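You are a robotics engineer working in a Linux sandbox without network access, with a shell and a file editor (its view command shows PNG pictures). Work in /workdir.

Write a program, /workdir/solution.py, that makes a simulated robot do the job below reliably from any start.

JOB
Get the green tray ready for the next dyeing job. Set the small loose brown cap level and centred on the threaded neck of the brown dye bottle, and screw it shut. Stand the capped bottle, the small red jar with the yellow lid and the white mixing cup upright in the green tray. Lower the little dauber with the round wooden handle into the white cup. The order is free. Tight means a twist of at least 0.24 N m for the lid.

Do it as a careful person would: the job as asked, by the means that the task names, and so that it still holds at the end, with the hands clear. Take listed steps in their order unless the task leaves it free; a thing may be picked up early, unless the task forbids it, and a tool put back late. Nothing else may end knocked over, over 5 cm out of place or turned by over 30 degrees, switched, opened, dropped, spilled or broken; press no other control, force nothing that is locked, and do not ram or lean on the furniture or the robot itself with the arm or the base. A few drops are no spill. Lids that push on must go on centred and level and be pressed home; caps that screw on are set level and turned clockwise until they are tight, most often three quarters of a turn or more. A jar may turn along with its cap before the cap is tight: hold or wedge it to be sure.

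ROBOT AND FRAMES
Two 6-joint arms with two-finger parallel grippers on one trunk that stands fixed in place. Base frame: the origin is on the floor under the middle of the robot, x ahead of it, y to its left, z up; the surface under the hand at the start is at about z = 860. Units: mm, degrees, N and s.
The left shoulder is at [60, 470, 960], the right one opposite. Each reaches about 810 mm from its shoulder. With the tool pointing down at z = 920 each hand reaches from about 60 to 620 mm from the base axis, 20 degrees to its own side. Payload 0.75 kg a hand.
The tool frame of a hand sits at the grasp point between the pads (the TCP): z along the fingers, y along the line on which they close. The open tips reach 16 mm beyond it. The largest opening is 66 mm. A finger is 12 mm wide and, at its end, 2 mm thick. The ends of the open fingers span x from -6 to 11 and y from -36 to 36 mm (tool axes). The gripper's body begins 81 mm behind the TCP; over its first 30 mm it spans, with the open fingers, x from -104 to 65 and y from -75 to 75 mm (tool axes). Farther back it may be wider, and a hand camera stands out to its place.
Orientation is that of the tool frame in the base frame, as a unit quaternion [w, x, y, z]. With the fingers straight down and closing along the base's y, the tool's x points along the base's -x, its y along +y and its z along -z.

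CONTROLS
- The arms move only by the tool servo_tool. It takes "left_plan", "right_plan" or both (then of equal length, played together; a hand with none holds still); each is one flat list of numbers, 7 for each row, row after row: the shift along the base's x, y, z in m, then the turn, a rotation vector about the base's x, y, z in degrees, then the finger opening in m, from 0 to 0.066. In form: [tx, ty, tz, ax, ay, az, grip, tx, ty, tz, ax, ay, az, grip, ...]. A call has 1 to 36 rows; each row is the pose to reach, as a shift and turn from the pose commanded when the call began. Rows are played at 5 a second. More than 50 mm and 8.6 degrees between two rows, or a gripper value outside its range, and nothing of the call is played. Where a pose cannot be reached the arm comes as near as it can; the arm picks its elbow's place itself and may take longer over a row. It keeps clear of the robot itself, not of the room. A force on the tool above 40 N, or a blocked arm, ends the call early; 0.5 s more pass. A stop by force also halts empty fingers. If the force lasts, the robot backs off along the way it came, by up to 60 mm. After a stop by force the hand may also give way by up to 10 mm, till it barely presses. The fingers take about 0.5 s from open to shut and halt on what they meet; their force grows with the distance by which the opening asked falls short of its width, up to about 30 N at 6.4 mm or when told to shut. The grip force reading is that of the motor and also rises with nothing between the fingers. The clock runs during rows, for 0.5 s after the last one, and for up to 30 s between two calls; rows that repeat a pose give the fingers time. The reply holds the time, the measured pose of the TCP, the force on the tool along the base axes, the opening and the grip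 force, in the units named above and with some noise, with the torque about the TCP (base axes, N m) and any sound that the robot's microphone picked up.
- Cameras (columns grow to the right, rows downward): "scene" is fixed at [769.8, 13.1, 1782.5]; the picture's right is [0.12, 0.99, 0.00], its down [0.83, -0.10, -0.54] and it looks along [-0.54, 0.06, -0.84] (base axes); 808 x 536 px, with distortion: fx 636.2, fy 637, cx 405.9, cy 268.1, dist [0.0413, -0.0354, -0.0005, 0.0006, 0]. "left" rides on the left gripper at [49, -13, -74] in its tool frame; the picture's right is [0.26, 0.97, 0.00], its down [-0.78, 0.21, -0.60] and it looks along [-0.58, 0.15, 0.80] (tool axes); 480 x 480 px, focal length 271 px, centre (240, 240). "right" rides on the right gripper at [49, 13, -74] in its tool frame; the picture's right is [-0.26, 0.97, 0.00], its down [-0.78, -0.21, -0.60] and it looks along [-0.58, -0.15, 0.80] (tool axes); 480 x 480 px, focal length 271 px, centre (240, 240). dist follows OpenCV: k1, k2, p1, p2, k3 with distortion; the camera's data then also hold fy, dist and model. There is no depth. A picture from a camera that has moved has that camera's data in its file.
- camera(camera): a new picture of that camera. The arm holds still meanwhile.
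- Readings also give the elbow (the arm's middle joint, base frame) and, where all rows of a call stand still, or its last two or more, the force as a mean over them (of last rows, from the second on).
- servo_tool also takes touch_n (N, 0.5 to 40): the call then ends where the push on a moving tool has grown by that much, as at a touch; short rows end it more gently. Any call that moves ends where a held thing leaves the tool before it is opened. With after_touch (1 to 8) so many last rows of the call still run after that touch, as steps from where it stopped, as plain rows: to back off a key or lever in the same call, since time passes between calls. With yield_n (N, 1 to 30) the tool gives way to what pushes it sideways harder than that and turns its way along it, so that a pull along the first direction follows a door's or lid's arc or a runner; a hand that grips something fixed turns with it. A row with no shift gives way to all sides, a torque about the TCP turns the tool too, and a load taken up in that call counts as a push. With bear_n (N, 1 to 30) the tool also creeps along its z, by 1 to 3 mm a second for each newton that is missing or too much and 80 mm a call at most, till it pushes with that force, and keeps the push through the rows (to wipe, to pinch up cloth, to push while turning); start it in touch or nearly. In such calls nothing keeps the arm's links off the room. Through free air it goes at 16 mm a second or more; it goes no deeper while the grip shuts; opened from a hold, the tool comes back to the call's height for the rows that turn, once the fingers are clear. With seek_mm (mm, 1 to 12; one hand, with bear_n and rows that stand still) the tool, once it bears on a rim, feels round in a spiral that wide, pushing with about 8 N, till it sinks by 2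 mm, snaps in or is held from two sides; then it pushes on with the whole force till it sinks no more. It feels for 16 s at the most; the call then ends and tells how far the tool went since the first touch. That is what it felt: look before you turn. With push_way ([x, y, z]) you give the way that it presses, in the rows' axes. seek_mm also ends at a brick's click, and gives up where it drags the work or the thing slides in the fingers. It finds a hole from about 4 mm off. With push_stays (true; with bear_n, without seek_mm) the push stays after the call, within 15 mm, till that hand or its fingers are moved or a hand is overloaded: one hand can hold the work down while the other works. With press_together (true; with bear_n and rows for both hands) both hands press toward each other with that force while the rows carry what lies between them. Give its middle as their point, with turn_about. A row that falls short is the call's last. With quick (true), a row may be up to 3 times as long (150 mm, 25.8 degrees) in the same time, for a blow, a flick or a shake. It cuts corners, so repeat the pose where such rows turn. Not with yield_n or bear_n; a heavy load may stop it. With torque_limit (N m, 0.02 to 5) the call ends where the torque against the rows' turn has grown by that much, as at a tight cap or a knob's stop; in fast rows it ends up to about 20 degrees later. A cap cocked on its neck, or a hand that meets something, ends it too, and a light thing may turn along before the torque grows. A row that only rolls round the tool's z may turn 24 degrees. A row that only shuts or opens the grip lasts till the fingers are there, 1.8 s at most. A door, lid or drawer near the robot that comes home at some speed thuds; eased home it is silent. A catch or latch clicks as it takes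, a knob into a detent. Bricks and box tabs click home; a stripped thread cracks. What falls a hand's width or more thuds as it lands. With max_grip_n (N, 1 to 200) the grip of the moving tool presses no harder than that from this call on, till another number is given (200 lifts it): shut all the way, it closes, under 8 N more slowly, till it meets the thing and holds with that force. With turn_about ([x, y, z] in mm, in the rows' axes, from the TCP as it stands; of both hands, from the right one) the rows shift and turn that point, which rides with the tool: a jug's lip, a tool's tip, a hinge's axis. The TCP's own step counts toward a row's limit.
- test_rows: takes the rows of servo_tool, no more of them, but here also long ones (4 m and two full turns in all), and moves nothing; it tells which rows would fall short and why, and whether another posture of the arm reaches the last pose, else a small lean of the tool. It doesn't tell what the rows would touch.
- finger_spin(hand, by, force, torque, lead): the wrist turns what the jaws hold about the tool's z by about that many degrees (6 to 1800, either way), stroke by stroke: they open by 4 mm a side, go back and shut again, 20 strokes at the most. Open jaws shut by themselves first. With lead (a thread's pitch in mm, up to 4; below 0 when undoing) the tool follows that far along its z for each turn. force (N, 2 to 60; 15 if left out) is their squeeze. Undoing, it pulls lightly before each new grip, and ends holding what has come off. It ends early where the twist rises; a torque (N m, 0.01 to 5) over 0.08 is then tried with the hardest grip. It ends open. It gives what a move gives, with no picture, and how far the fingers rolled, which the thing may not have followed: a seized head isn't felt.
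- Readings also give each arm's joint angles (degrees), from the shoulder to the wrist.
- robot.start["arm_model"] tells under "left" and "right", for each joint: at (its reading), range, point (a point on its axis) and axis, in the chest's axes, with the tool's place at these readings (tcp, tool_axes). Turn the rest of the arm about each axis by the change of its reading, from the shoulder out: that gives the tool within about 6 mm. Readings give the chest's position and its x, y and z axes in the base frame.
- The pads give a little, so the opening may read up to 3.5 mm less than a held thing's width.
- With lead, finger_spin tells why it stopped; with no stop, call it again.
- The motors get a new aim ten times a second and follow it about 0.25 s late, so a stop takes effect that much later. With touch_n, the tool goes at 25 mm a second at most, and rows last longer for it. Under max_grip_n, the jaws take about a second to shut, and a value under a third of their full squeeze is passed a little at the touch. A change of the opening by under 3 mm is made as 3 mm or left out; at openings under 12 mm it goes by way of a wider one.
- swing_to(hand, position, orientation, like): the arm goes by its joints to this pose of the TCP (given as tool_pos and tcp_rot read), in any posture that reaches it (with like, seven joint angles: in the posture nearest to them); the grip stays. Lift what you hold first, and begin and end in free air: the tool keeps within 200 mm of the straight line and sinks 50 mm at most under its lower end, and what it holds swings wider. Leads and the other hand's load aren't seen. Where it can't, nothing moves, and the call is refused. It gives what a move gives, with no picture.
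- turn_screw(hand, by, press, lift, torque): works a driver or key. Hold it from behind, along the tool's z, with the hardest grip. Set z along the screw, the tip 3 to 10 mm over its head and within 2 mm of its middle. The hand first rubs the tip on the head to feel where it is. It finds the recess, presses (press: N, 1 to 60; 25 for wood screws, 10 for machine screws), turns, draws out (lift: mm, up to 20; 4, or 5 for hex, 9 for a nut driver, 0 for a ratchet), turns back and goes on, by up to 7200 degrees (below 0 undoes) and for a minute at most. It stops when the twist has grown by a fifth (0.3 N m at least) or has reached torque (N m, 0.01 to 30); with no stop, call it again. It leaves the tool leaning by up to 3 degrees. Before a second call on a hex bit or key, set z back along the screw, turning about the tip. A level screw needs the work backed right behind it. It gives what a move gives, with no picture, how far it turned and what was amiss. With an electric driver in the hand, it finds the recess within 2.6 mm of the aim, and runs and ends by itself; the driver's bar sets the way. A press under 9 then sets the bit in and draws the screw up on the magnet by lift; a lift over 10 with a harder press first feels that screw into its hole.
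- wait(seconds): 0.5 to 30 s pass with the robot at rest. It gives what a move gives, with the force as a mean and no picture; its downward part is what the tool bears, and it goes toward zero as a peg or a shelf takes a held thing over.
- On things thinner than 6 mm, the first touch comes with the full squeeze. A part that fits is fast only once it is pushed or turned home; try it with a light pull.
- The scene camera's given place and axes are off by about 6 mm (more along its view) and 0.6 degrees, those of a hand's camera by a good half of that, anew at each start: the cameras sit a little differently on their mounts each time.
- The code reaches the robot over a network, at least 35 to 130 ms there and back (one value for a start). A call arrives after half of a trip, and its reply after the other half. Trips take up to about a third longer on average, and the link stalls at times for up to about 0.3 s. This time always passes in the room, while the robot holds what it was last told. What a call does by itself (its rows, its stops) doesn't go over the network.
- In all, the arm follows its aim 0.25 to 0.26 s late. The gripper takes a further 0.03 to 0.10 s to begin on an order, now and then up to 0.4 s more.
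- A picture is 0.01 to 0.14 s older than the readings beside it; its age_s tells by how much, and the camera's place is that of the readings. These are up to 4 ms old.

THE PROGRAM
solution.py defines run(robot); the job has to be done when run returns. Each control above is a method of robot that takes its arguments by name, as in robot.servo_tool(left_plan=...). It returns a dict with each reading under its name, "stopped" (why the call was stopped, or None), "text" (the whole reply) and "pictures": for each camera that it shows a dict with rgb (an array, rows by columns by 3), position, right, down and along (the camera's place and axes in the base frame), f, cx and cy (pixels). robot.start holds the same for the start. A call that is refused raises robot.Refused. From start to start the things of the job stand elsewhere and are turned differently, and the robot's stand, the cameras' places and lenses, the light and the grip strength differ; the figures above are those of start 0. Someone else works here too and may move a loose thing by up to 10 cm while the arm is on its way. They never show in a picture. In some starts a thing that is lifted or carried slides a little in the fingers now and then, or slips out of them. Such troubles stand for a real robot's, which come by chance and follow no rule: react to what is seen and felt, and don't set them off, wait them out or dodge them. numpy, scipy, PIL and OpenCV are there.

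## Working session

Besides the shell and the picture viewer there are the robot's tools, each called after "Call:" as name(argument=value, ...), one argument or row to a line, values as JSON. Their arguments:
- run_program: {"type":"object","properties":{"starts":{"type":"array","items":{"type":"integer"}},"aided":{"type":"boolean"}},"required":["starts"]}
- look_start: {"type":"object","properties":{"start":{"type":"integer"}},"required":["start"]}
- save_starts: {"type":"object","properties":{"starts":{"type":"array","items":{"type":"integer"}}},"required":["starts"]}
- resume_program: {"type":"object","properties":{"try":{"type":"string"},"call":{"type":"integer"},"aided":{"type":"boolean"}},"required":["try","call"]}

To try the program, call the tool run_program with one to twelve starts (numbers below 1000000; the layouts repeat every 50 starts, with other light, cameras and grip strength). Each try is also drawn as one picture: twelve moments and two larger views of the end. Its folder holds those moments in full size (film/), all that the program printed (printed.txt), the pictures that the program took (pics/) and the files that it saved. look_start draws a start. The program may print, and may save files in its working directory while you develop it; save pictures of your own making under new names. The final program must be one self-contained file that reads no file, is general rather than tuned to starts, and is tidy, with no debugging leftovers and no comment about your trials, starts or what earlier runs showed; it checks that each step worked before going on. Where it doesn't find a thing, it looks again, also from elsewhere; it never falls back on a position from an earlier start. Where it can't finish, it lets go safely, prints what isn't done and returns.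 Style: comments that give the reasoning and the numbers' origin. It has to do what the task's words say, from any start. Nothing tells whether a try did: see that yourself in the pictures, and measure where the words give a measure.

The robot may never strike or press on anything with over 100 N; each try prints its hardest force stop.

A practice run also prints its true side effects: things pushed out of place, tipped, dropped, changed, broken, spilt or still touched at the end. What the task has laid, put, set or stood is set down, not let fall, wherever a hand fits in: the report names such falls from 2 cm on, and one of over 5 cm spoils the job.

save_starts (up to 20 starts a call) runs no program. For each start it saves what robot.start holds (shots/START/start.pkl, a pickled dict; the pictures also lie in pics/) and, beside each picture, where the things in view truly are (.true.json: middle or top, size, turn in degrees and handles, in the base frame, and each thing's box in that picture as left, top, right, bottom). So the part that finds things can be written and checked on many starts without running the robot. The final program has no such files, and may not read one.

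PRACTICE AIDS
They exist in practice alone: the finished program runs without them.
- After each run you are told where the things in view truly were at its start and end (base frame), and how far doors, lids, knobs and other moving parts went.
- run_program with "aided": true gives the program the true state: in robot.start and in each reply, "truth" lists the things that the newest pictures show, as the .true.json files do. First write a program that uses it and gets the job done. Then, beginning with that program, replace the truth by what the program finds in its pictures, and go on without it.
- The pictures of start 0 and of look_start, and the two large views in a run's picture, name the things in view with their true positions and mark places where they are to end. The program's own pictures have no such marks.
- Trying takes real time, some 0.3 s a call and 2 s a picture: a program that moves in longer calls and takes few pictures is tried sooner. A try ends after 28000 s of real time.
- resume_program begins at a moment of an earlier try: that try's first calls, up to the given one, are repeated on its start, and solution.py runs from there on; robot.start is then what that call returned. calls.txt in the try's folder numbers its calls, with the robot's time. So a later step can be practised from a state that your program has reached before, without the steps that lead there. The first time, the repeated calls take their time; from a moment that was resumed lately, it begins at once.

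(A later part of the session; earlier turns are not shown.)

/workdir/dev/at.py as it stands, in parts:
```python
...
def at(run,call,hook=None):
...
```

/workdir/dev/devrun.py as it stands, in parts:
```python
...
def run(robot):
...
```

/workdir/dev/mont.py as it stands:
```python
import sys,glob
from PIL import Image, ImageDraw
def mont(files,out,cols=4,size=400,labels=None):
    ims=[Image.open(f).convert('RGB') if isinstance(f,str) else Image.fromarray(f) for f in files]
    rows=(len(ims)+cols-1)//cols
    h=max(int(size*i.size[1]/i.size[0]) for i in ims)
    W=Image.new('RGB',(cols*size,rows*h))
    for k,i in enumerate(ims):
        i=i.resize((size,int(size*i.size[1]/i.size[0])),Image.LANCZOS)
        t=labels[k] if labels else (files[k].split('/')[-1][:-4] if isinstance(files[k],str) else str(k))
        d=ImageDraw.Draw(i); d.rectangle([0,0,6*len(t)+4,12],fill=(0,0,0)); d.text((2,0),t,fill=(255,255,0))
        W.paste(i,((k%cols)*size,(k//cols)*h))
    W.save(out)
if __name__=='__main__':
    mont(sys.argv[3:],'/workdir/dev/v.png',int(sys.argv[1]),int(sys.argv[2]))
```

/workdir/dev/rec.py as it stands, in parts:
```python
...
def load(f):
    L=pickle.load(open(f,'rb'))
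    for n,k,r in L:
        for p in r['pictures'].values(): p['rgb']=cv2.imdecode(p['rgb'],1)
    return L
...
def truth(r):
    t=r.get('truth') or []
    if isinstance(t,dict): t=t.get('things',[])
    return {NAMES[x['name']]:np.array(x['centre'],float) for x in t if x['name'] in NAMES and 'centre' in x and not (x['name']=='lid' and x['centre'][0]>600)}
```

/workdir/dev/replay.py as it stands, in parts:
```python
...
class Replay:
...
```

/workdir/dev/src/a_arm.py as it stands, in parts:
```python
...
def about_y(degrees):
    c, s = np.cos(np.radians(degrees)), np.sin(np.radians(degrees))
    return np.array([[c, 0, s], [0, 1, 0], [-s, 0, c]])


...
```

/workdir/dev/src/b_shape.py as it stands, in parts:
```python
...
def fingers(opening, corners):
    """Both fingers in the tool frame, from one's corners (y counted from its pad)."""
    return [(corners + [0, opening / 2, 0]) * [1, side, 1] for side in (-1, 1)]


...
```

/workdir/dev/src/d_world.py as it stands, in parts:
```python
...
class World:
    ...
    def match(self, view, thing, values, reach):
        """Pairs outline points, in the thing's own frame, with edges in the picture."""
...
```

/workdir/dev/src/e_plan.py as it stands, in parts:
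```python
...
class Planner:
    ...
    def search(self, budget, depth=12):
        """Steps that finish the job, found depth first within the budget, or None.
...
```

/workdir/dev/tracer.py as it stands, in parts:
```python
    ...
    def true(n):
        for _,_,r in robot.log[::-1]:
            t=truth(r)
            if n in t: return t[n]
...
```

```bash
cd /workdir; cat dev/devrun.py dev/at.py dev/tracer.py dev/show.sh dev/stub.sh dev/build.py dev/ed.py dev/py; ls runs/ | tail -30
```

```text
import json,traceback,os
import f_job as M
from tracer import instrument
from rec import *
def topple(J,name,rng,lift=None,turn=None,part=0.0):
    """development only: lifts a thing, leans it and lets it fall"""
    W=J.world; th=getattr(W,name); P=J.planner; here=W.place(th).copy()
    spots=sorted(P.spots(th),key=lambda s:np.linalg.norm(s-here)*0.3+rng.uniform(0,60)-0.3*s[0])
    m=next(m for s in spots if (m:=P.move(th,s))); h=m.hold; a=h.arm; J.park(J.other(a)); J.take(h,m.rolls[0]); J.lift(h)
    a.move(*m.path,step=20)
    if lift: a.move(a.within_reach(M.moved(h.aim(m.place,m.rolls[1]),M.UP*lift)))
    for k in range(200):
        d=rng.uniform(0,6.28); T=turn if turn is not None else 55
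        aim=a.aim+[0,0,0,T*np.cos(d),0,T*np.sin(d)*0.8]
        if a.reaches(aim) and M.carry(a.pose_at(aim),M.hand(66))[:,2].min()>900 and a.solve(aim)[0][4]>15: a.move(aim); break
    a.hold=None; a.grip(66 if name!='cup' else 40); J.robot.wait(seconds=2); a.move(a.short_of(a.aim,1)); J.park(a)
    M.log('TOPPLED',name,[(t['centre'],t.get('tilt')) for t in J.robot.camera(camera='scene').get('truth',[]) if NAMES.get(t['name'])==name])
def run(robot):
    start=int(os.getcwd().split('start')[-1].split('_')[0]); mode=eval(open('/workdir/dev/mode.txt').read()); now=None
    if not('arm_model' in robot.start and robot.start['time_s']<0.01):
        now=robot.start; robot=Rec(robot); robot.start=load('/workdir/runs/%s/log.pkl'%mode['from'])[0][2]; robot.log=[('start',{},robot.start),('now',{},now)]
    else: robot=Rec(robot)
    log=instrument(M,robot); todo=mode.get(start,mode.get('all',[]))
    try:
        J=M.Job(robot); rng=np.random.default_rng(start+mode.get('seed',0))
        if now:
            for a in J.arms: a.note(now); a.sent=a.read[:3,:3]
            J.world.tight=mode.get('tight',False)
        for k,t in enumerate(todo):
            if t=='stop': J.world.forget(); J.tour(0); return
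            if t=="work": M.Job=lambda r:J; M.run(robot); continue
            J.survey(0)
            topple(J,*t[:1],rng,*t[1:])
        M.Job=lambda r:J
        M.run(robot)
    except M.Trouble as t: print(t)
    except Exception: print(traceback.format_exc()[-600:])
    finally: robot.save(); pickle.dump(M.LOADS,open('loads.pkl','wb')); open('sights.txt','w').write(repr(M.SIGHTS))
"""replays a run up to a call and hands out the job: J,r=at(run,call)"""
from replay import *
import f_job as M
np.set_printoptions(precision=1,suppress=True,linewidth=200)
def at(run,call,hook=None):
    r=Replay(run,call); box=[]; old=M.Job.__init__; views=[]; os_=M.Job.shoot
    def init(s,robot): old(s,robot); box.append(s)
    def shoot(s,*a): v=os_(s,*a); v.call=len(r.log)-1; views.append(v); del views[:-14]; return v
    M.Job.__init__=init; M.Job.shoot=shoot
    try: M.run(r)
    except End as e: print('END',e)
    M.Job.__init__=old; M.Job.shoot=os_
    return box[0],r,views
def draw(v,W,things,z=1):
    im=cv2.resize(v.rgb.astype(np.uint8),None,fx=z,fy=z,interpolation=cv2.INTER_CUBIC)
    for th in things:
        if v.depth(M.carry(W.pose(th,v),th.corners)).min()<15: continue
        for p in v.pixels(v.outline(th.parts,W.pose(th,v))[0]): cv2.circle(im,tuple(int(x) for x in np.round((p+.5)*z-.5)),1 if z>1 else 0,(0,0,255),-1)
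    return im
def show(ims,cols=3,size=480):
    ims=[cv2.resize(i,(size*i.shape[1]//i.shape[0],size)) for i in ims]; w=max(i.shape[1] for i in ims)
    ims=[np.pad(i,((0,0),(0,w-i.shape[1]),(0,0))) for i in ims]; ims+=[ims[0]*0]*(-len(ims)%cols)
    cv2.imwrite('/workdir/dev/v.png',np.vstack([np.hstack(ims[k:k+cols]) for k in range(0,len(ims),cols)])[...,::-1])
"""development wrapper: logs to log.txt"""
import sys,os,time,traceback
import numpy as np
from rec import *
np.set_printoptions(precision=1,suppress=True,linewidth=200)
def instrument(M,robot):
    f=open('log.txt','w')
    def log(*a): print('[%d]'%(len(robot.log)-1),*a,file=f,flush=True)
    M.log=log
    def wrap(cls,name,after):
        old=getattr(cls,name)
        def new(self,*a,**k):
            try: r=old(self,*a,**k)
            except M.Trouble as t: log('TROUBLE in',name,t); raise
            after(self,r,*a,**k); return r
        setattr(cls,name,new)
    def true(n):
        for _,_,r in robot.log[::-1]:
            t=truth(r)
            if n in t: return t[n]
    M.true=true
    SC=[]; wrap(M.World,'rate',lambda W,r,*a:SC.append(r[0]))
    wrap(M.World,'choose',lambda W,r,th,*a:(log('find',th.name,th.rests,W.place(th),true(th.name),np.round(sorted(SC)[::-1][:2],2).tolist()),SC.clear()))
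    wrap(M.Arm,'settle',lambda a,r,aim,**k:log('  settle',a.side,aim,'miss',a.aim-aim,'F',a.force))
    wrap(M.Arm,'grip',lambda a,r,*x,**k:log('  grip',a.side,x,a.width,a.aim))
    wrap(M.Job,'look',lambda J,r,arm,th=None,**k:log('  look',th and (th.name,J.world.place(th),true(th.name))))
    wrap(M.World,'find_load',lambda W,r,v,h:log('  load',h.thing.name,round(h.score,2),W.state[h.thing.slot][:5]))
    wrap(M.Arm,'twist',lambda a,r,d,*x,**k:log('  roll',round(r),a.aim,true('cap'),'M',a.moment.round(2).tolist(),'F',a.force,a.stopped and a.stopped[:50]))
    wrap(M.Arm,'lower',lambda a,r,aim,**k:log('  lower',a.aim-aim,'F',a.force,true(a.hold.thing.name)))
    for c,n in((M.Arm,'follow'),(M.Job,'check'),(M.Job,'feel_load'),(M.Job,'survey'),(M.Job,'tighten'),(M.Job,'seat')): wrap(c,n,lambda *a,**k:0)
    def neck(J,r,v,*a):
        im=cv2.resize(v.rgb.astype(np.uint8),None,fx=3,fy=3,interpolation=cv2.INTER_CUBIC); W=J.world; P=[]
        for th in (W.neck,W.cap):
            pts=v.outline(th.parts,W.pose(th,v))[0]; P+=list(v.pixels(pts))
        for p in P: cv2.circle(im,tuple(np.int32(np.round((p+.5)*3-.5))),1,(0,255,0),-1)
        c=np.int32(np.mean(P,0)*3).clip(240,1200); cv2.imwrite('neck%d.png'%(len(robot.log)-1),im[c[1]-240:c[1]+240,c[0]-240:c[0]+240,::-1])
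    wrap(M.Job,'find_neck',neck)
    wrap(M.Job,'find_neck',lambda J,r,*a:log('  neck',np.round(r,2).tolist(),'cap',np.round(J.world.state[J.world.cap.slot],2).tolist(),true('bottle')))
    wrap(M.Planner,'next_step',lambda J,s:log('STEP',(s.turner.arm.side,s.roll) if isinstance(s,M.Capping) else s and (s.hold.thing.name,s.hold.arm.side,s.hold.tilt,s.rolls,s.place,round(s.cost),s.path[0][2])))
    LOADS=M.LOADS=[]; oldfl=M.World.find_load
    def fl(W,v,h):
        LOADS.append(dict(call=len(robot.log)-1,thing=h.thing.name,side=h.arm.side,tilt=h.tilt,hand=int(np.sign(h.mount[1,3])) or 1,state=W.state.copy(),cov=W.covariance.copy())); return oldfl(W,v,h)
    M.World.find_load=fl
    old=M.World.sight
    def sight(W,v,th,values=None,half=7.0):
        s=old(W,v,th,values,half)
        if values is None and s.share>0: M.SIGHTS.append((len(robot.log)-1,v.name,th.name,round(float(s.score),2),round(float(s.share),2)))
        return s
    M.SIGHTS=[]; M.World.sight=sight
    return log
#!/bin/bash
# show.sh RUN pattern starts...
r=$1; p=$2; shift; shift
for s in "$@"; do echo "== $s"; grep -E "$p" /workdir/runs/${r}_start$s/log.txt | sed 's/array//g; s/np.float64//g; s/  */ /g' | cut -c1-${W:-190}; done
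#!/bin/bash
printf "import sys; sys.path.insert(0,'/workdir/dev'); sys.path.insert(0,'/workdir/dev/src')\nfrom devrun import run\n" > /workdir/solution.py
"""concatenates src into one file: build.py [target]"""
import glob,re,sys
out=open('/workdir/dev/src/head.txt').read()
for k,f in enumerate(sorted(glob.glob('/workdir/dev/src/[a-g]_*.py'))):
    s=re.sub(r'(?m)^(from \S+ import .*|import .*)\n','',open(f).read()).strip('\n')
    out+=('\n\n' if k else '\n')+s+'\n'
compile(out,'x','exec'); open(sys.argv[1] if sys.argv[1:] else '/workdir/solution.py','w').write(out); print(out.count('\n'),'lines')
def edit(p,*pairs):
    p='/workdir/dev/'+p; s=open(p).read()
    for a,b in pairs:
        assert s.count(a)>=1,(p,a)
        s=s.replace(a,b)
    open(p,'w').write(s)
def span(p,a,b,new):
    p='/workdir/dev/'+p; s=open(p).read(); i=s.index(a); j=s.index(b,i) if b else len(s)
    open(p,'w').write(s[:i]+new+s[j:])
#!/bin/bash
cd /workdir/dev; PYTHONPATH=/workdir/dev:/workdir/dev/src:$PYTHONPATH exec python3 "$@"
019_start3
019_start4
019_start5
019_start9
020_start10
020_start11
020_start12
020_start13
020_start6
020_start8
021_start14
021_start15
021_start16
021_start17
021_start18
021_start19
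021_start3
021_start4
022_start1
022_start5
022_start7
023_start17
024_start12
024_start2
024_start8
024_start9
025_start17
026_start12
026_start8
026_start9
```

```bash
cd /workdir; cat dev/rec.py dev/replay.py; grep -n "refused" -B6 runs/026_start9/log.txt | cut -c1-220 | head -40; sed -n 248,258p runs/026_start9/calls.txt | cut -c1-300
```

```text
import pickle,cv2,numpy as np
class Rec:
    """records calls and replies for offline replay"""
    def __init__(s,robot): s.r=robot; s.start=robot.start; s.Refused=robot.Refused; s.log=[('start',{},robot.start)]; s.last=robot.start
    def __getattr__(s,n):
        def f(**k):
            r=getattr(s.r,n)(**k); s.log.append((n,k,r)); s.last=r; return r
        return f
    def save(s):
        out=[]
        for n,k,r in s.log:
            r=dict(r); r['pictures']={c:{**p,'rgb':cv2.imencode('.png',p['rgb'])[1]} for c,p in (r.get('pictures') or {}).items()}; out.append((n,k,r))
        pickle.dump(out,open('log.pkl','wb'))
def load(f):
    L=pickle.load(open(f,'rb'))
    for n,k,r in L:
        for p in r['pictures'].values(): p['rgb']=cv2.imdecode(p['rgb'],1)
    return L
NAMES={'leather dye bottle':'bottle','finished work tray':'tray','shoe cream jar':'jar','mixing cup':'cup','polish dauber':'dauber','lid':'cap'}
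def truth(r):
    t=r.get('truth') or []
    if isinstance(t,dict): t=t.get('things',[])
    return {NAMES[x['name']]:np.array(x['centre'],float) for x in t if x['name'] in NAMES and 'centre' in x and not (x['name']=='lid' and x['centre'][0]>600)}
import sys; sys.path.insert(0,'/workdir/dev/src'); sys.path.insert(0,'/workdir/dev')
import os; os.environ['OPENBLAS_NUM_THREADS']='1'
from rec import *
from mont import mont
class End(BaseException): pass
class Replay:
    class Refused(Exception): pass
    def __init__(s,f,upto=10**9): s.L=load(f if f.endswith('pkl') else f'/workdir/runs/{f}/log.pkl'); s.start=s.L[0][2]; s.log=s.L[:1]; s.upto=upto
    def __getattr__(s,n):
        def f(**k):
            i=len(s.log)
            if i>=min(len(s.L),s.upto+1) or s.L[i][0]!=n: raise End(i,n)
            s.log.append(s.L[i]); return s.L[i][2]
        return f
if __name__=='__main__':
    import f_job as M, tracer
    os.chdir('/tmp'); r=Replay(sys.argv[1]); tracer.instrument(M,r)
    try: M.run(r)
    except (End,M.Trouble) as e: print('END',e)
    print(open('/tmp/log.txt').read())
110-[236]   neck [275.25, -239.01, 987.47] cap [-1.13, 0.05, -0.25, 0.04, 0.45, -0.0] [ 271. -237.  924.]
111-[240]   settle right [ 276.1 -238.2 1009.7    0.     0.     0. ] miss [-0.1  0.6  0.  -0.   0.   0. ] F [-3.6 -2.2 -3.2]
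112-[247]   lower [-0.   0.8  3.5  0.5  0.1  0. ] F [ 1.8  4.6 17.4] [ 271. -235.  987.]
113-[248]   grip right (46,) 46.0 [ 275.9 -238.1  993.6    0.3    0.     0.1]
114-[250]   look ('cap', array([ 275.4, -237.2,  976.5]), array([ 271., -235.,  987.]))
115-[250] STEP ('right', 0)
116:[253] TROUBLE in follow the left arm refused a move: row 2 steps farther than a row can; nothing moved
--
119-[279] find cup True [ 405.5 -300.8  863. ] [ 403. -296.  902.] [0.5, 0.26]
120-[279] find jar True [ 408.4 -226.8  863. ] [ 405. -223.  894.] [0.44, 0.35]
121-[279] find bottle True [ 272.7 -237.5  860. ] [ 271. -235.  924.] [0.4, 0.25]
122-[279] find dauber True [ 406.6 -298.7  870. ] [ 405. -297.  903.] [0.43, 0.42]
123-[279] find cap True [ 273.3 -238.6  976. ] [ 271. -235.  987.] [0.58, 0.23]
124-[279] STEP ('right', 0)
125:[281] TROUBLE in follow the left arm refused a move: row 2 steps farther than a row can; nothing moved
--
128-[307] find cup True [ 405.2 -300.4  863. ] [ 403. -296.  902.] [0.48, 0.24]
129-[307] find jar True [ 408.5 -226.4  863. ] [ 405. -223.  894.] [0.47, 0.28]
130-[307] find bottle True [ 272.6 -238.2  860. ] [ 271. -235.  924.] [0.4, 0.23]
131-[307] find dauber True [ 406.3 -299.9  870. ] [ 405. -297.  903.] [0.44, 0.43]
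132-[307] find cap True [ 272.9 -239.4  976. ] [ 271. -235.  987.] [0.6, 0.21]
133-[307] STEP ('right', 0)
134:[309] TROUBLE in follow the left arm refused a move: row 2 steps farther than a row can; nothing moved
--
137-[335] find cup True [ 404.4 -300.5  863. ] [ 403. -296.  902.] [0.47, 0.21]
138-[335] find jar True [ 406.8 -226.3  863. ] [ 405. -223.  894.] [0.46, 0.28]
139-[335] find bottle True [ 271.8 -237.5  860. ] [ 271. -235.  924.] [0.42, 0.24]
140-[335] find dauber True [ 405.1 -299.8  870. ] [ 405. -297.  903.] [0.45, 0.38]
141-[335] find cap True [ 271.2 -239.   976. ] [ 271. -235.  987.] [0.59, 0.2]
142-[335] STEP ('right', 0)
143:[337] TROUBLE in follow the left arm refused a move: row 2 steps farther than a row can; nothing moved
--
146-[363] find cup True [ 405.7 -300.3  863. ] [ 403. -296.  902.] [0.48, 0.27]
147-[363] find jar True [ 408.5 -226.6  863. ] [ 405. -223.  894.] [0.45, 0.3]
148-[363] find bottle True [ 273.4 -237.4  860. ] [ 271. -235.  924.] [0.41, 0.28]
149-[363] find dauber True [ 407.9 -298.7  870. ] [ 405. -297.  903.] [0.44, 0.42]
150-[363] find cap True [ 273.8 -239.8  976. ] [ 271. -235.  987.] [0.6, 0.21]
151-[363] STEP ('right', 0)
152:[365] TROUBLE in follow the left arm refused a move: row 2 steps farther than a row can; nothing moved
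--
248 472.9 s servo_tool
249 475.7 s servo_tool
250 475.8 s camera
251 480.7 s servo_tool
252 487.7 s servo_tool
253 488.8 s swing_to
254 490.4 s servo_tool
255 491.5 s swing_to
256 498.5 s servo_tool
257 498.6 s camera
258 503.6 s servo_tool
```

```bash
cd /workdir; cat > dev/t25.py <<'E'
from at import *
from scipy.spatial.transform import Rotation as R
old=M.Arm.call
def call(s,control,**k):
    n=len(s.robot.log)
    if n>=252:
        p=k.get(s.side+'_plan')
        print(n,s.side,'joints',s.joints, {a:b for a,b in k.items() if 'plan' not in a})
        if p:
            p=np.reshape(p,(-1,7)); print((p*[1000,1000,1000,1,1,1,1000])[[0,1,2,-2,-1]],len(p))
    return old(s,control,**k)
M.Arm.call=call
J,r,v=at('026_start9',253)
print(r.L[253][2]['text'])
E
dev/py t25.py
```

```text
END (3, 'servo_tool')
time_s: 488.8
left_tool_pos: [263.1, -166.2, 1048.5]
left_tcp_rot: [0.505, 0.461, 0.629, -0.37]
left_ft_force: [-3.1, 13.3, 1.3]
left_moment: [0.33, 0.07, 0.0]
left_width: 65.5
left_grasp_force: 0.0
left_joint angles: [72.2, 27.7, 0.0, 83.0, -2.1, -8.1, 2.0]
left_elbow: [119.0, 287.1, 1198.0]
right_tool_pos: [298.9, -462.4, 1124.5]
right_tcp_rot: [0.0, 0.0, 0.999, 0.032]
right_ft_force: [-1.5, 0.0, -1.7]
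right_moment: [0.08, -0.05, 0.0]
right_width: 46.0
right_grasp_force: 0.1
right_joint angles: [-1.2, -21.5, 0.0, 99.4, 3.7, 102.2, -0.5]
right_elbow: [5.9, -469.1, 1261.0]
chest position: [0.0, 0.0, 960.1]
chest axes: [[1.0, 0.0, 0.0], [0.0, 1.0, 0.0], [0.0, 0.0, 1.0]]
```

```bash
cd /workdir; cat > dev/t25.py <<'E'
from at import *
import devrun
old=M.Arm.call
def call(s,control,**k):
    n=len(s.robot.log)
    if n>=252:
        p=k.get(s.side+'_plan')
        print(n,s.side,'joints',s.joints, {a:b for a,b in k.items() if 'plan' not in a})
        if p:
            p=np.reshape(p,(-1,7)); print((p*[1000,1000,1000,1,1,1,1000])[[0,1,2,3,-2,-1]],len(p))
    return old(s,control,**k)
M.Arm.call=call
ot=M.Arm.trace
def tr(s,path):
    if len(s.robot.log)>=252: print('PATH',np.array(path)[:5])
    return ot(s,path)
M.Arm.trace=tr
os.makedirs('/tmp/x_start9',exist_ok=True); os.chdir('/tmp/x_start9')
r=Replay('026_start9',253)
try: devrun.run(r)
except End as e: print(e)
E
dev/py t25.py
```

```text
PATH [[  0.3 -20.1  97.5   0.1 105.5  -0.5]
 [ -3.1 -21.3  98.8   0.1 103.7  -0.5]
 [ -6.5 -22.5 100.    0.1 101.8  -0.5]
 [ -9.9 -23.5 101.1   0.1  99.9  -0.5]
 [-13.3 -24.4 102.2   0.1  98.   -0.5]]
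252 left joints [  0.4 -20.   97.4  -0.  105.5  -0.3] {}
[[  -0.     0.4   -0.     0.2    0.     0.    66. ]
 [  -3.1  -13.6   -0.6    0.1   -2.4   -3.4   66. ]
 [  -4.4  -27.4   -2.2   -0.    -4.1   -6.8   66. ]
 [  -4.8  -41.3   -3.8   -0.3   -5.9  -10.2   66. ]
 [ -33.2 -612.8  -68.7  -43.4  -60.6  -62.6   66. ]
 [ -33.1 -609.7  -64.1  -43.4  -60.8  -62.6   66. ]] 32
253 left joints [-71.5  22.6  84.   -1.6   6.4   1.8] {'hand': 'left', 'position': [261.728768276933, -169.05929865551764, 1061.2752919583918], 'orientation': [0.5131357809042955, 0.45611398293763966, 0.6223404727050824, -0.3759574988715027], 'like': [72.48677425854673, 27.368633679981645, 0.0, 82.00949636901284, 0.13500538967796472, -8.384790858652982, -0.1384740564122689]}
PATH [[-72.5  27.4  82.   -0.1  -8.4   0.1]
 [-72.5  28.7  82.8  -0.1  -7.5   0.1]
 [-72.5  30.5  84.2  -0.1  -9.7   0.1]
 [-72.5  32.7  85.7  -0.1 -13.4   0.1]
 [-72.5  35.1  86.8  -0.1 -17.    0.1]]
254 left joints [-72.2  27.7  83.    2.1  -8.1  -2. ] {}
[[  -2.3   -2.8   26.6   -2.9   -0.8   -0.    66. ]
 [  -2.6   -2.1  -26.1    2.8    1.    -0.    66. ]
 [  -2.7   -1.8  -49.7    3.3    1.2   -0.    66. ]
 [  -2.9   -1.3  -74.8    3.3    1.1   -0.    66. ]
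 [  -3.    -0.7 -100.     3.3    1.1   -0.    66. ]
 [  -1.9   -1.9  -88.1    2.4    0.7   -0.    66. ]] 8
(254, 'servo_tool')
```

```bash
cd /workdir; for d in runs/01[5-9]_start* runs/02*_start*; do [ -f $d/log.txt ] && awk -v d=$d '/STEP/{on=($0~/dauber/); if(on){s=$0; n=0}} on&&/grip .* \(0,\)/{g=$0; sub(/.*\(0,\)/,"",g); printf "%s %s |%s |", substr(d,6), substr(s,1,40), substr(g,1,6)} on&&/load dauber/{n++; if(n<=2){l=$0; sub(/.*load dauber/,"",l); gsub(/  +/," ",l); printf "%s",l}} on&&/TROUBLE in (feel|check)/{printf " %s",substr($0,1,90)} on&&/ look .*dauber/&&n>0{print ""; on=0} on&&/find tray/{print ""; on=0}' $d/log.txt; done | sed 's/np.float64//g' | cut -c1-200
```

```text
015_start7 [84] STEP ('dauber', 'right', 12, (0, 0) | 19.3  | 0.5 [ 0.9 0.1 -2.3 0.1 1.1 0. ] 0.51 [ 0.3 0.2 -0.4 0.1 -0.9 0. ]
016_start0 [163] STEP ('dauber', 'right', 0, (0, 0) | 19.2  | 0.41 [ 1.7 -0.5 1. 0.1 -1.2] 0.41 [ 2. -0.7 -0.6 0.3 -0.2]
016_start5 [118] STEP ('dauber', 'right', 24, (0, 0 | 19.8  | 0.38 [ 0.2 -0.2 -4. -0.2 3.2] 0.4 [ 0.2 -0.3 -3.3 -0.2 1.6]
016_start7 [84] STEP ('dauber', 'right', 12, (0, 0) | 19.3  | 0.41 [-1.4 -0.2 1.7 -0.4 -2. ] 0.41 [-1.3 -0.3 1. -0.6 -1.4]
016_start9 [115] STEP ('dauber', 'right', 0, (0, 0) | 20.5  | 0.41 [-1. 0.3 -1. 0.1 -0.2] 0.42 [-1.1 0.5 -0.6 0.2 -0.6]
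017_start1 [142] STEP ('dauber', 'right', 0, (0, 0) | 19.2  | 0.48 [0.3 0.3 0.1 0.1 0.1] 0.44 [ 0.5 0.5 -0.6 0.4 0.8]
017_start2 [95] STEP ('dauber', 'right', 0, (0, 0), | 19.2  | 0.39 [ 0.8 -0.2 2.8 -0.2 -2.7] 0.4 [ 1. -0.3 1.7 -0.4 -2.3]
017_start5 [130] STEP ('dauber', 'right', 24, (0, 0 | 19.5  | 0.42 [-2.2 0.1 -4.6 -0.1 3.2] 0.4 [-2.2 0.1 -4.6 0.2 2.9]
017_start9 [107] STEP ('dauber', 'right', 0, (0, 0) | 20.5  | 0.41 [-2.3 -0.1 -0.7 -0.5 -0.1] 0.47 [-2.3 -0.1 -0.9 -0.6 -0.1]
019_start3 [125] STEP ('dauber', 'right', 12, (0, 0 | 20.5  | 0.38 [ 0.8 -0.1 0.4 -0.1 -0.7] 0.34 [ 1.3 -0. -0.9 0. -1.7]
019_start4 [79] STEP ('dauber', 'right', 0, (0, 0), | 19.3  | 0.31 [ -5.7 -0.6 -20.6 -0.1 3.3] 0.4 [ -5.6 -1. -21.9 -0.3 4. ]
019_start5 [88] STEP ('dauber', 'right', 24, (0, 0) | 19.8  | 0.41 [-0. 0.1 0.1 -0.1 0.1] 0.39 [-0.1 0.1 0.4 -0.1 -0.3]
019_start9 [113] STEP ('dauber', 'right', 0, (0, 0) | 20.5  | 0.43 [-2.5 0.1 0.9 -0.1 -0.5] 0.43 [-2.5 0.2 1. -0. -0.6]
020_start10 [87] STEP ('dauber', 'right', 6, (0, 0), | 20.5  | 0.4 [ 1.8 0.4 -0.9 0.4 -0.2] 0.41 [ 1.7 0.5 -1. 0.5 -0. ]
020_start12 [53] STEP ('dauber', 'right', 0, (0, 0), | 19.4  | 0.4 [ 0.1 0.3 1.3 0. -0.6] 0.42 [0.4 0.3 0.2 0.2 0. ]
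020_start13 [87] STEP ('dauber', 'right', 0, (0, 0), | 19.4  | 0.4 [-0.6 -0.1 1.4 -0.1 -0.4] 0.43 [-0.6 -0.2 1.3 -0.3 -0.5]
020_start6 [172] STEP ('dauber', 'right', 0, (0, 0) | 20.6  | 0.46 [ 1. -0.3 1.5 -0.2 -1.2] 0.39 [ 0.9 -0.4 3. -0.4 -2.1]
020_start8 [122] STEP ('dauber', 'right', 0, (0, 0) | 20.5  | 0.42 [-0.5 0.1 -1.3 0.1 0.3] 0.43 [-0.5 0.2 -1.1 0.1 0. ]
021_start14 [176] STEP ('dauber', 'right', 18, (0, 0 | 20.2  | 0.39 [ 1.2 -0.1 0.6 -0. -0.4] 0.4 [ 1. -0.1 1.1 -0.2 -0.8]
021_start15 [87] STEP ('dauber', 'right', 0, (0, 0), | 20.4  | 0.41 [-0.2 0.3 2.6 0.2 -0.7] 0.38 [-0.3 0.3 -0.6 0. -1.2]
021_start16 [82] STEP ('dauber', 'right', 0, (0, 0), | 19.5  | 0.44 [ 0. 0.1 -0.6 -0.1 -0.6] 0.38 [ 0.1 0.2 -0.7 -0.1 -0.7]
021_start17 [88] STEP ('dauber', 'right', 24, (0, 0) | 19.2  |
021_start18 [54] STEP ('dauber', 'right', 0, (0, 0), | 20.5  | 0.44 [-0.3 -0.3 1.2 -0.2 -0.4] 0.4 [-0.4 -0.6 1. -0.5 -0.3]
021_start19 [157] STEP ('dauber', 'right', 0, (0, 0) | 20.5  | 0.43 [0.3 0.2 0.8 0.1 0.3] 0.4 [0.3 0.4 0.8 0.4 0.5]
021_start3 [117] STEP ('dauber', 'right', 6, (0, 0) | 20.5  | 0.42 [-0.1 -0.2 1.1 -0.4 -1.9] 0.39 [ 0.2 -0.3 0.2 -0.4 -1.2]
021_start4 [81] STEP ('dauber', 'right', 0, (0, 0), | 19.2  | 0.41 [ 2.5 0.2 2.1 -0. -0.2] 0.41 [ 2.5 0.4 2.2 0.1 -0.3]
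023_start17 [25] STEP ('dauber', 'right', 96, (0, 0) | 19.2  |
023_start17 [77] STEP ('dauber', 'right', 96, (0, 0) | 19.2  |
023_start17 [124] STEP ('dauber', 'right', 96, (0, 0 | 19.2  |
023_start17 [173] STEP ('dauber', 'right', 96, (0, 0 | 19.2  |
023_start17 [221] STEP ('dauber', 'right', 96, (0, 0 | 19.2  |
023_start17 [265] STEP ('dauber', 'right', 96, (0, 0 | 19.2  |
023_start17 [304] STEP ('dauber', 'right', -84, (0,  | 19.2  |
023_start17 [357] STEP ('dauber', 'right', 96, (0, - | 19.2  |
023_start17 [409] STEP ('dauber', 'right', 84, (0, 0 | 19.2  |
023_start17 [451] STEP ('dauber', 'right', -90, (0,  | 19.2  |
023_start17 [492] STEP ('dauber', 'right', 84, (0, 0 | 19.2  |
023_start17 [537] STEP ('dauber', 'right', 84, (0, 0 | 19.2  |
023_start17 [595] STEP ('dauber', 'right', 96, (0, - | 19.2  |
023_start17 [642] STEP ('dauber', 'right', 84, (0, 0 | 19.2  |024_start12 [53] STEP ('dauber', 'right', 0, (0, 0), | 19.4  | 0.43 [ 1. 0.3 1.6 0.1 -0.5] 0.41 [1.3 0.4 0.4 0.4 0.2]
024_start9 [289] STEP ('dauber', 'right', 0, (0, 0) | 20.5  | 0.42 [-2. -0.3 -0.9 -0.5 -0.2] 0.42 [-2.1 -0.4 -0.7 -0.7 -0.2]
025_start17 [25] STEP ('dauber', 'right', 60, (0, 0) | 18.9  |
025_start17 [76] STEP ('dauber', 'right', 24, (0, 0) | 19.2  | 0.41 [ 1. -0.1 -0.8 0.1 -0.3] 0.35 [ 1.3 -0. -1.4 0.2 0.8]
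026_start12 [52] STEP ('dauber', 'right', 0, (0, 0), | 19.4  |
026_start8 [271] STEP ('dauber', 'right', 0, (0, 0) | 20.5  | 0.39 [ 1.6 0. -1. 0.1 2.2] 0.4 [1.4 0.1 0.2 0.1 1.3]
026_start9 [152] STEP ('dauber', 'right', 0, (0, 0) | 20.5  | 0.44 [-1.2 0.1 -0.9 0.1 0.3] 0.43 [-1.2 0.3 -0.4 0.2 -0.1]
```

```bash
cd /workdir; ls runs/026_start12; cat runs/026_start12/printed.txt | tail -5; grep -n "dauber" runs/026_start12/log.txt | head -20 | cut -c1-200; ls shots | head -3; python3 - <<'E'
import json,glob
f=sorted(glob.glob('/workdir/shots/0/**/*scene*.true.json',recursive=True))[0]
t=json.load(open(f))
for x in (t if isinstance(t,list) else t.get('things',t)):
    if 'dauber' in x['name']: print(x)
E
```

```text
calls.txt
film
film.png
loads.pkl
log.pkl
log.txt
pics
printed.txt
sights.txt
solution.py
Looking again: the dauber is not found.
Looking again: the dauber is not found.
Looking again: the dauber is not found.
Not done: jar, dauber, cap, bottle
the dauber is not found
6:[25] find dauber True [ 335.8 -141.9  860. ] [ 338. -141.  895.] [0.51, 0.18]
23:[52] STEP ('dauber', 'right', 0, (0, 0), array([ 453. , -194.4,  870. ]), 5, np.float64(1023.000078649939))
24:[54]   look ('dauber', array([ 337.5, -140.5,  860. ]), array([ 338., -141.,  895.]))
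26:[58]   look ('dauber', array([ 337.5, -140.5,  860. ]), array([ 338., -141.,  895.]))
36:[88] find dauber False [0. 0. 0.] [ 271. -264.   15.] [0.19, 0.19]
38:[88] TROUBLE in survey the dauber is not found
44:[111] find dauber False [0. 0. 0.] [ 271. -264.   15.] [0.19, 0.19]
46:[111] TROUBLE in survey the dauber is not found
52:[134] find dauber False [0. 0. 0.] [ 271. -264.   15.] [0.21, 0.21]
54:[134] TROUBLE in survey the dauber is not found
60:[157] find dauber False [0. 0. 0.] [ 271. -264.   15.] [0.14, 0.13]
62:[157] TROUBLE in survey the dauber is not found
68:[180] find dauber False [0. 0. 0.] [ 271. -264.   15.] [0.18, 0.17]
70:[180] TROUBLE in survey the dauber is not found
76:[203] find dauber False [0. 0. 0.] [ 271. -264.   15.] [0.25, 0.23]
78:[203] TROUBLE in survey the dauber is not found
84:[226] find dauber False [0. 0. 0.] [ 271. -264.   15.] [0.23, 0.21]
86:[226] TROUBLE in survey the dauber is not found
92:[249] find dauber False [0. 0. 0.] [ 271. -264.   15.] [0.19, 0.18]
94:[249] TROUBLE in survey the dauber is not found
0
1
10
{'name': 'polish dauber', 'centre': [293.0, -118.0, 895.0], 'size': [38.0, 38.0, 70.0], 'yaw': -147.0, 'tilt': 0, 'foot_top_z': [860.0, 930.0], 'box': [277, 319, 302, 355]}
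```

```bash
cd /workdir; cat > dev/t26.py <<'E'
import glob,re,numpy as np
for f in sorted(glob.glob('/workdir/runs/01[5-9]_start*/log.txt')+glob.glob('/workdir/runs/02*_start*/log.txt')):
    last=None;n=0;out=[];carries=0
    for l in open(f):
        if 'grip' in l and '(0,)' in l: last=np.zeros(3); n=0; carries+=1
        m=re.search(r'load (\w+) (\S+) \[(.*)\]',l)
        if m and last is not None:
            v=np.array(m[3].split(),float); n+=1
            if abs(v[2]-last[2])>4.5: out.append(f'{m[1]}#{n}:{v[2]-last[2]:.0f}')
            last=v[:3]
        if 'TROUBLE in' in l and ('left the' in l or 'leaves' in l or 'do not hold' in l or 'slip' in l) and ('follow' in l or 'feel' in l): out.append(l.strip()[:150])
    if out: print(f.split('/')[3],carries,out)
E
dev/py t26.py
```

```text
015_start0 2 ['jar#4:-6']
015_start5 2 ['cup#1:-24', 'cup#2:8', 'cup#3:-5']
015_start7 4 ['cup#1:-8', 'cup#3:-8']
016_start5 8 ['cup#1:-6']
016_start7 7 ['cup#1:-6']
017_start5 8 ['dauber#1:-5']
017_start9 9 ['cup#1:-7', 'cup#4:-5']
019_start3 8 ['jar#1:-26', 'jar#2:-7', 'cup#1:-6']
019_start4 7 ['cup#1:-7', 'dauber#1:-21', 'jar#5:-7']
019_start5 6 ['cup#1:-6']
019_start9 8 ['cup#2:-6']
020_start10 9 ['cup#1:-11', 'cup#3:7', 'bottle#2:-5']
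020_start6 11 ['cup#1:-6', 'dauber#3:-5']
021_start14 10 ['cup#1:-5']
021_start17 3 ['[98] TROUBLE in follow the right arm did not arrive: stopped in row 10 (right hand): the held thing left the tool; the commanded pose is now the measu']
021_start18 9 ['cup#1:-5', 'jar#1:-6']
021_start19 11 ['jar#2:-16', '[66] TROUBLE in follow the right arm did not arrive: stopped in row 4 (right hand): the held thing left the tool; the commanded pose is now the measur', 'cup#1:-8', 'cup#3:-5']
021_start3 10 ['cup#1:-7', 'bottle#4:-27']
021_start4 9 ['bottle#2:-7']
023_start17 14 ['[276] TROUBLE in follow the right arm did not arrive: stopped in row 5 (right hand): the held thing left the tool; the commanded pose is now the measu']
024_start8 1 ['[33] TROUBLE in feel_load the fingers are 6 mm apart: they do not hold the cup']
024_start9 9 ['jar#1:-5']
026_start12 2 ['[62] TROUBLE in follow the right arm did not arrive: stopped in row 9 (right hand): the held thing left the tool; the commanded pose is now the measur']
026_start9 11 ['cup#1:-5']
```

```bash
cd /workdir; cat > dev/t27.py <<'E'
import pickle,sys,re,numpy as np
from rec import truth
np.set_printoptions(precision=1,suppress=True,linewidth=200)
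for run,name,n in [('015_start5','cup',1),('019_start3','jar',1),('019_start4','dauber',1),('021_start19','jar',2),('021_start3','bottle',4),('021_start17','dauber',0),('026_start12','dauber',0)]:
    L=pickle.load(open(f'/workdir/runs/{run}/log.pkl','rb')); lines=open(f'/workdir/runs/{run}/log.txt').read().splitlines()
    best=None
    for l in lines:
        m=re.match(r'\[(\d+)\]   grip (\w+) \(0,\)',l)
        if m: g=int(m[1]); side=m[2]; last=0
        m=re.search(r'load %s (\S+) \[(.*)\]'%name,l)
        if m:
            v=np.array(m[2].split(),float)
            if v[2]-last<-12 and not best: best=(g,side)
            last=v[2]
        if n==0 and 'left the tool' in l and not best: best=(g,side)
    g,side=best; print('==',run,name,side)
    for i in range(g-1,g+(16 if n else 3)):
        k,a,r=L[i]
        t=truth(r).get(name)
        if k=='camera':
            if t is not None and a['camera']==side: print('     true z',t[2],'tcp-true',np.array(pos)-t)
        else:
            pos=r[side+'_tool_pos']; print(i,round(r['time_s'],1),k,len(a.get(side+'_plan',[]))//7,pos,r[side+'_width'],r[side+'_grasp_force'],(r['stopped'] or '')[:60],[l for l in r['text'].splitlines() if 'sound' in l or 'heard' in l])
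E
dev/py t27.py
```

```text
== 015_start5 cup right
68 141.6 servo_tool 4 [370.2, -241.6, 923.6] 22.4 0.0  []
69 142.8 servo_tool 2 [370.9, -241.3, 924.5] 3.6 25.8  []
70 144.7 servo_tool 7 [371.5, -239.9, 966.7] 3.4 26.0  []
     true z 939.0 tcp-true [ 17.5 -26.9  27.7]
72 146.7 servo_tool 6 [372.0, -239.2, 993.6] 3.4 26.7  []
73 148.6 servo_tool 6 [388.2, -198.6, 991.5] 3.4 26.5  []
     true z 964.0 tcp-true [ 19.2 -25.6  27.5]
75 150.6 servo_tool 6 [415.9, -155.1, 983.5] 3.4 26.2  []
     true z 955.0 tcp-true [ 20.9 -26.1  28.5]Traceback (most recent call last):
  File "/workdir/dev/t27.py", line 18, in <module>
    k,a,r=L[i]
          ~^^^
IndexError: list index out of range
```

```bash
cd /workdir; sed -i "s/('015_start5','cup',1),//; s/range(g-1,g+(16 if n else 3))/range(g-1,min(len(L),g+(11 if n else 2)))/" dev/t27.py; dev/py t27.py
```

```text
== 019_start3 jar left
34 93.7 servo_tool 4 [559.4, 311.1, 892.1] 66.0 0.1  []
35 95.4 servo_tool 2 [559.3, 311.1, 892.2] 48.5 32.7  []
36 97.5 servo_tool 7 [559.6, 311.5, 930.4] 48.5 33.0  []
37 98.9 servo_tool 4 [561.1, 312.1, 935.8] 48.5 32.6  []
     true z 906.0 tcp-true [ 0.1  0.1 29.8]
39 101.0 servo_tool 6 [561.3, 311.7, 961.4] 48.5 32.9  []
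40 102.8 servo_tool 6 [529.8, 267.4, 963.1] 48.5 32.5  []
     true z 926.0 tcp-true [ 0.8  0.4 37.1]
42 104.9 servo_tool 6 [502.0, 222.8, 967.0] 48.5 33.1  []
     true z 927.0 tcp-true [ 1.  -0.2 40. ]
44 107.0 servo_tool 6 [474.8, 176.2, 975.7] 48.5 32.9  []
     true z 935.0 tcp-true [ 0.8  0.2 40.7]
== 019_start4 dauber right
85 235.9 servo_tool 8 [233.0, -170.1, 928.4] 31.6 0.0  []
86 237.2 servo_tool 2 [233.2, -169.7, 928.3] 19.3 32.7  []
87 240.2 servo_tool 12 [236.2, -168.0, 1024.6] 19.2 33.0  []
88 241.7 servo_tool 4 [234.7, -172.0, 1025.8] 19.2 32.8  []
     true z 975.0 tcp-true [ 3.7  3.  50.8]
90 243.6 servo_tool 5 [235.5, -172.1, 1046.0] 19.2 32.8  []
91 245.5 servo_tool 6 [280.6, -190.2, 1048.0] 19.2 33.0  []
     true z 997.0 tcp-true [ 3.6  1.8 51. ]
93 247.5 servo_tool 6 [327.8, -210.7, 1045.5] 19.2 32.7  []
     true z 995.0 tcp-true [ 3.8  2.3 50.5]
95 249.6 servo_tool 6 [369.6, -232.3, 1048.3] 19.2 32.7  []
     true z 998.0 tcp-true [ 3.6  1.7 50.3]
== 021_start19 jar left
31 98.8 servo_tool 8 [380.0, 173.8, 894.3] 66.0 0.0  []
32 100.5 servo_tool 2 [380.4, 174.0, 894.4] 50.3 32.7  []
33 101.8 servo_tool 4 [379.6, 174.8, 898.9] 50.3 32.8  []
34 103.2 servo_tool 4 [381.2, 174.2, 904.8] 50.3 33.4  []
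     true z 901.0 tcp-true [ 1.2 -3.8  3.8]
36 105.6 servo_tool 6 [354.5, 130.3, 911.6] 48.8 32.4  []
     true z 890.0 tcp-true [ 0.5 -3.7 21.6]
38 107.5 servo_tool 4 [353.9, 130.6, 916.3] 48.8 32.8  []
39 109.4 servo_tool 6 [327.8, 82.3, 927.9] 48.8 33.1  []
     true z 907.0 tcp-true [ 0.8 -4.7 20.9]
41 111.3 servo_tool 6 [299.0, 39.5, 923.3] 48.8 33.6  []
     true z 903.0 tcp-true [ 0.  -4.5 20.3]
== 021_start3 bottle left
235 434.1 servo_tool 8 [337.7, 182.4, 932.5] 66.0 0.1  []
236 435.8 servo_tool 2 [337.5, 182.1, 932.7] 49.8 32.3  []
237 437.7 servo_tool 7 [337.5, 184.0, 970.6] 49.8 32.1  []
238 439.1 servo_tool 4 [337.3, 186.2, 975.1] 49.8 32.5  []
     true z 967.0 tcp-true [0.3 0.2 8.1]
240 441.6 servo_tool 6 [369.8, 146.0, 978.8] 49.8 32.1  []
     true z 970.0 tcp-true [-0.2  1.   8.8]
242 443.5 servo_tool 6 [395.7, 102.3, 977.1] 49.8 32.0  []
     true z 968.0 tcp-true [-0.3  0.3  9.1]
244 445.9 servo_tool 6 [428.8, 59.7, 980.2] 48.5 33.2  []
     true z 949.0 tcp-true [ 4.8 -5.3 31.2]
246 448.4 servo_tool 6 [429.4, 59.0, 996.9] 48.2 31.9  []
== 021_start17 dauber right
96 197.3 servo_tool 4 [300.4, 26.4, 924.2] 32.2 0.0  []
97 198.6 servo_tool 2 [300.5, 26.5, 924.4] 19.2 33.0  []
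98 201.6 servo_tool 12 [303.6, 28.8, 1016.7] 0.0 24.0 stopped in row 10 (right hand): the held thing left the tool []
== 026_start12 dauber right
60 152.5 servo_tool 4 [336.6, -143.4, 927.4] 31.9 0.0  []
61 153.7 servo_tool 2 [336.7, -143.6, 927.4] 19.4 33.3  []
62 156.5 servo_tool 12 [338.2, -142.8, 1018.1] 0.0 25.3 stopped in row 9 (right hand): the held thing left the tool; []
```

```bash
cd /workdir; cat > dev/t28.py <<'E'
from f_job import *
F=np.vstack([np.linspace(FINGER_END[:4],FINGER_END[4:],73),np.linspace(FINGER_END[4:],FINGER_BULK[4:],85)]).reshape(-1,3)
for tilt in range(0,37,6):
    row=[]
    for h in (48,51,54,57,60,63):
        P=np.vstack(fingers(26,F))@about_y(180-tilt).T+[0,0,h+7]
        P=P[P[:,2]<75]
        m=[(np.min(33.5-(75-P[:,2])*0.11-norm(P[:,:2]+[o,0],axis=1)),o) for o in range(-6,7)]
        row.append('%5.1f/%5.1f@%2d'%(m[6][0],*max(m)))
    print(tilt,*row)
E
dev/py t28.py; ls runs/021_start18/pics | head -50 | tr '\n' ' '; grep -n "dauber" runs/021_start18/log.txt | cut -c1-150
```

```text
0  -1.1/ -0.7@ 1   0.3/  0.8@ 1   1.8/  2.3@ 2   3.3/  4.0@ 2   4.8/  5.6@ 2   6.2/  7.1@ 2
6  -3.3/ -1.0@ 5  -1.5/  0.6@ 5   0.1/  2.2@ 5   1.8/  3.7@ 5   3.6/  5.4@ 4   5.2/  7.0@ 4
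12  -6.0/ -3.0@ 6  -3.6/ -0.8@ 6  -1.8/  1.0@ 6   0.3/  3.0@ 6   2.1/  4.7@ 6   4.2/  6.7@ 6
18  -8.9/ -5.7@ 6  -6.4/ -3.2@ 6  -3.8/ -0.8@ 6  -1.8/  1.1@ 6   0.4/  3.2@ 6   2.7/  5.4@ 6
24 -12.9/ -9.4@ 6  -9.7/ -6.3@ 6  -6.9/ -3.6@ 6  -4.2/ -1.0@ 6  -1.4/  1.6@ 6   1.1/  3.9@ 6
30 -17.6/-13.8@ 6 -14.1/-10.5@ 6 -10.7/ -7.1@ 6  -7.3/ -3.9@ 6  -4.1/ -0.8@ 6  -1.0/  2.0@ 6
36 -23.9/-19.9@ 6 -19.7/-15.8@ 6 -15.6/-11.8@ 6 -11.5/ -7.9@ 6  -7.5/ -4.0@ 6  -3.7/ -0.4@ 6
000_left.json 000_left.png 000_right.json 000_right.png 000_scene.json 000_scene.png 003_scene.json 003_scene.png 006_left.json 006_left.png 008_left.json 008_left.png 011_left.json 011_left.png 014_left.json 014_left.png 017_left.json 017_left.png 021_right.json 021_right.png 023_right.json 023_right.png 026_right.json 026_right.png 029_right.json 029_right.png 032_right.json 032_right.png 037_right.json 037_right.png 038_scene.json 038_scene.png 040_right.json 040_right.png 046_right.json 046_right.png 049_right.json 049_right.png 051_right.json 051_right.png 053_right.json 053_right.png 056_right.json 056_right.png 057_scene.json 057_scene.png 069_right.json 069_right.png 072_right.json 072_right.png 6:[25] find dauber True [ 296.1 -192.8  860. ] [ 294. -192.  895.] [0.53, 0.08]
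23:[54] STEP ('dauber', 'right', 0, (0, 0), array([ 410.5, -297.4,  870. ]), 5, np.float64(1022.9991601835687))
24:[56]   look ('dauber', array([ 296.7, -190.9,  860. ]), array([ 294., -192.,  895.]))
26:[59]   look ('dauber', array([ 296.7, -190.9,  860. ]), array([ 294., -192.,  895.]))
29:[65]   load dauber 0.44 [-0.3 -0.3  1.2 -0.2 -0.4]
30:[67]   load dauber 0.4 [-0.4 -0.6  1.  -0.5 -0.3]
31:[69]   load dauber 0.44 [-0.2 -0.7  0.7 -0.8 -0.3]
32:[71]   load dauber 0.4 [-0.2 -0.7  0.  -0.8  0.1]
33:[73]   load dauber 0.37 [-0.2 -0.8  0.4 -0.8  0.1]
37:[84]   look ('dauber', array([ 407.6, -295.9,  870. ]), array([ 407., -296.,  903.]))
60:[140] find dauber True [ 408.5 -296.5  870. ] [ 407. -296.  903.] [0.43, 0.13]
84:[192] find dauber True [ 409.1 -296.1  870. ] [ 407. -296.  903.] [0.45, 0.09]
113:[250] find dauber True [ 407.  -296.3  870. ] [ 407. -296.  903.] [0.44, 0.1]
150:[337] find dauber True [ 407. -296.  870.] [ 407. -296.  903.] [0.5, 0.07]
```

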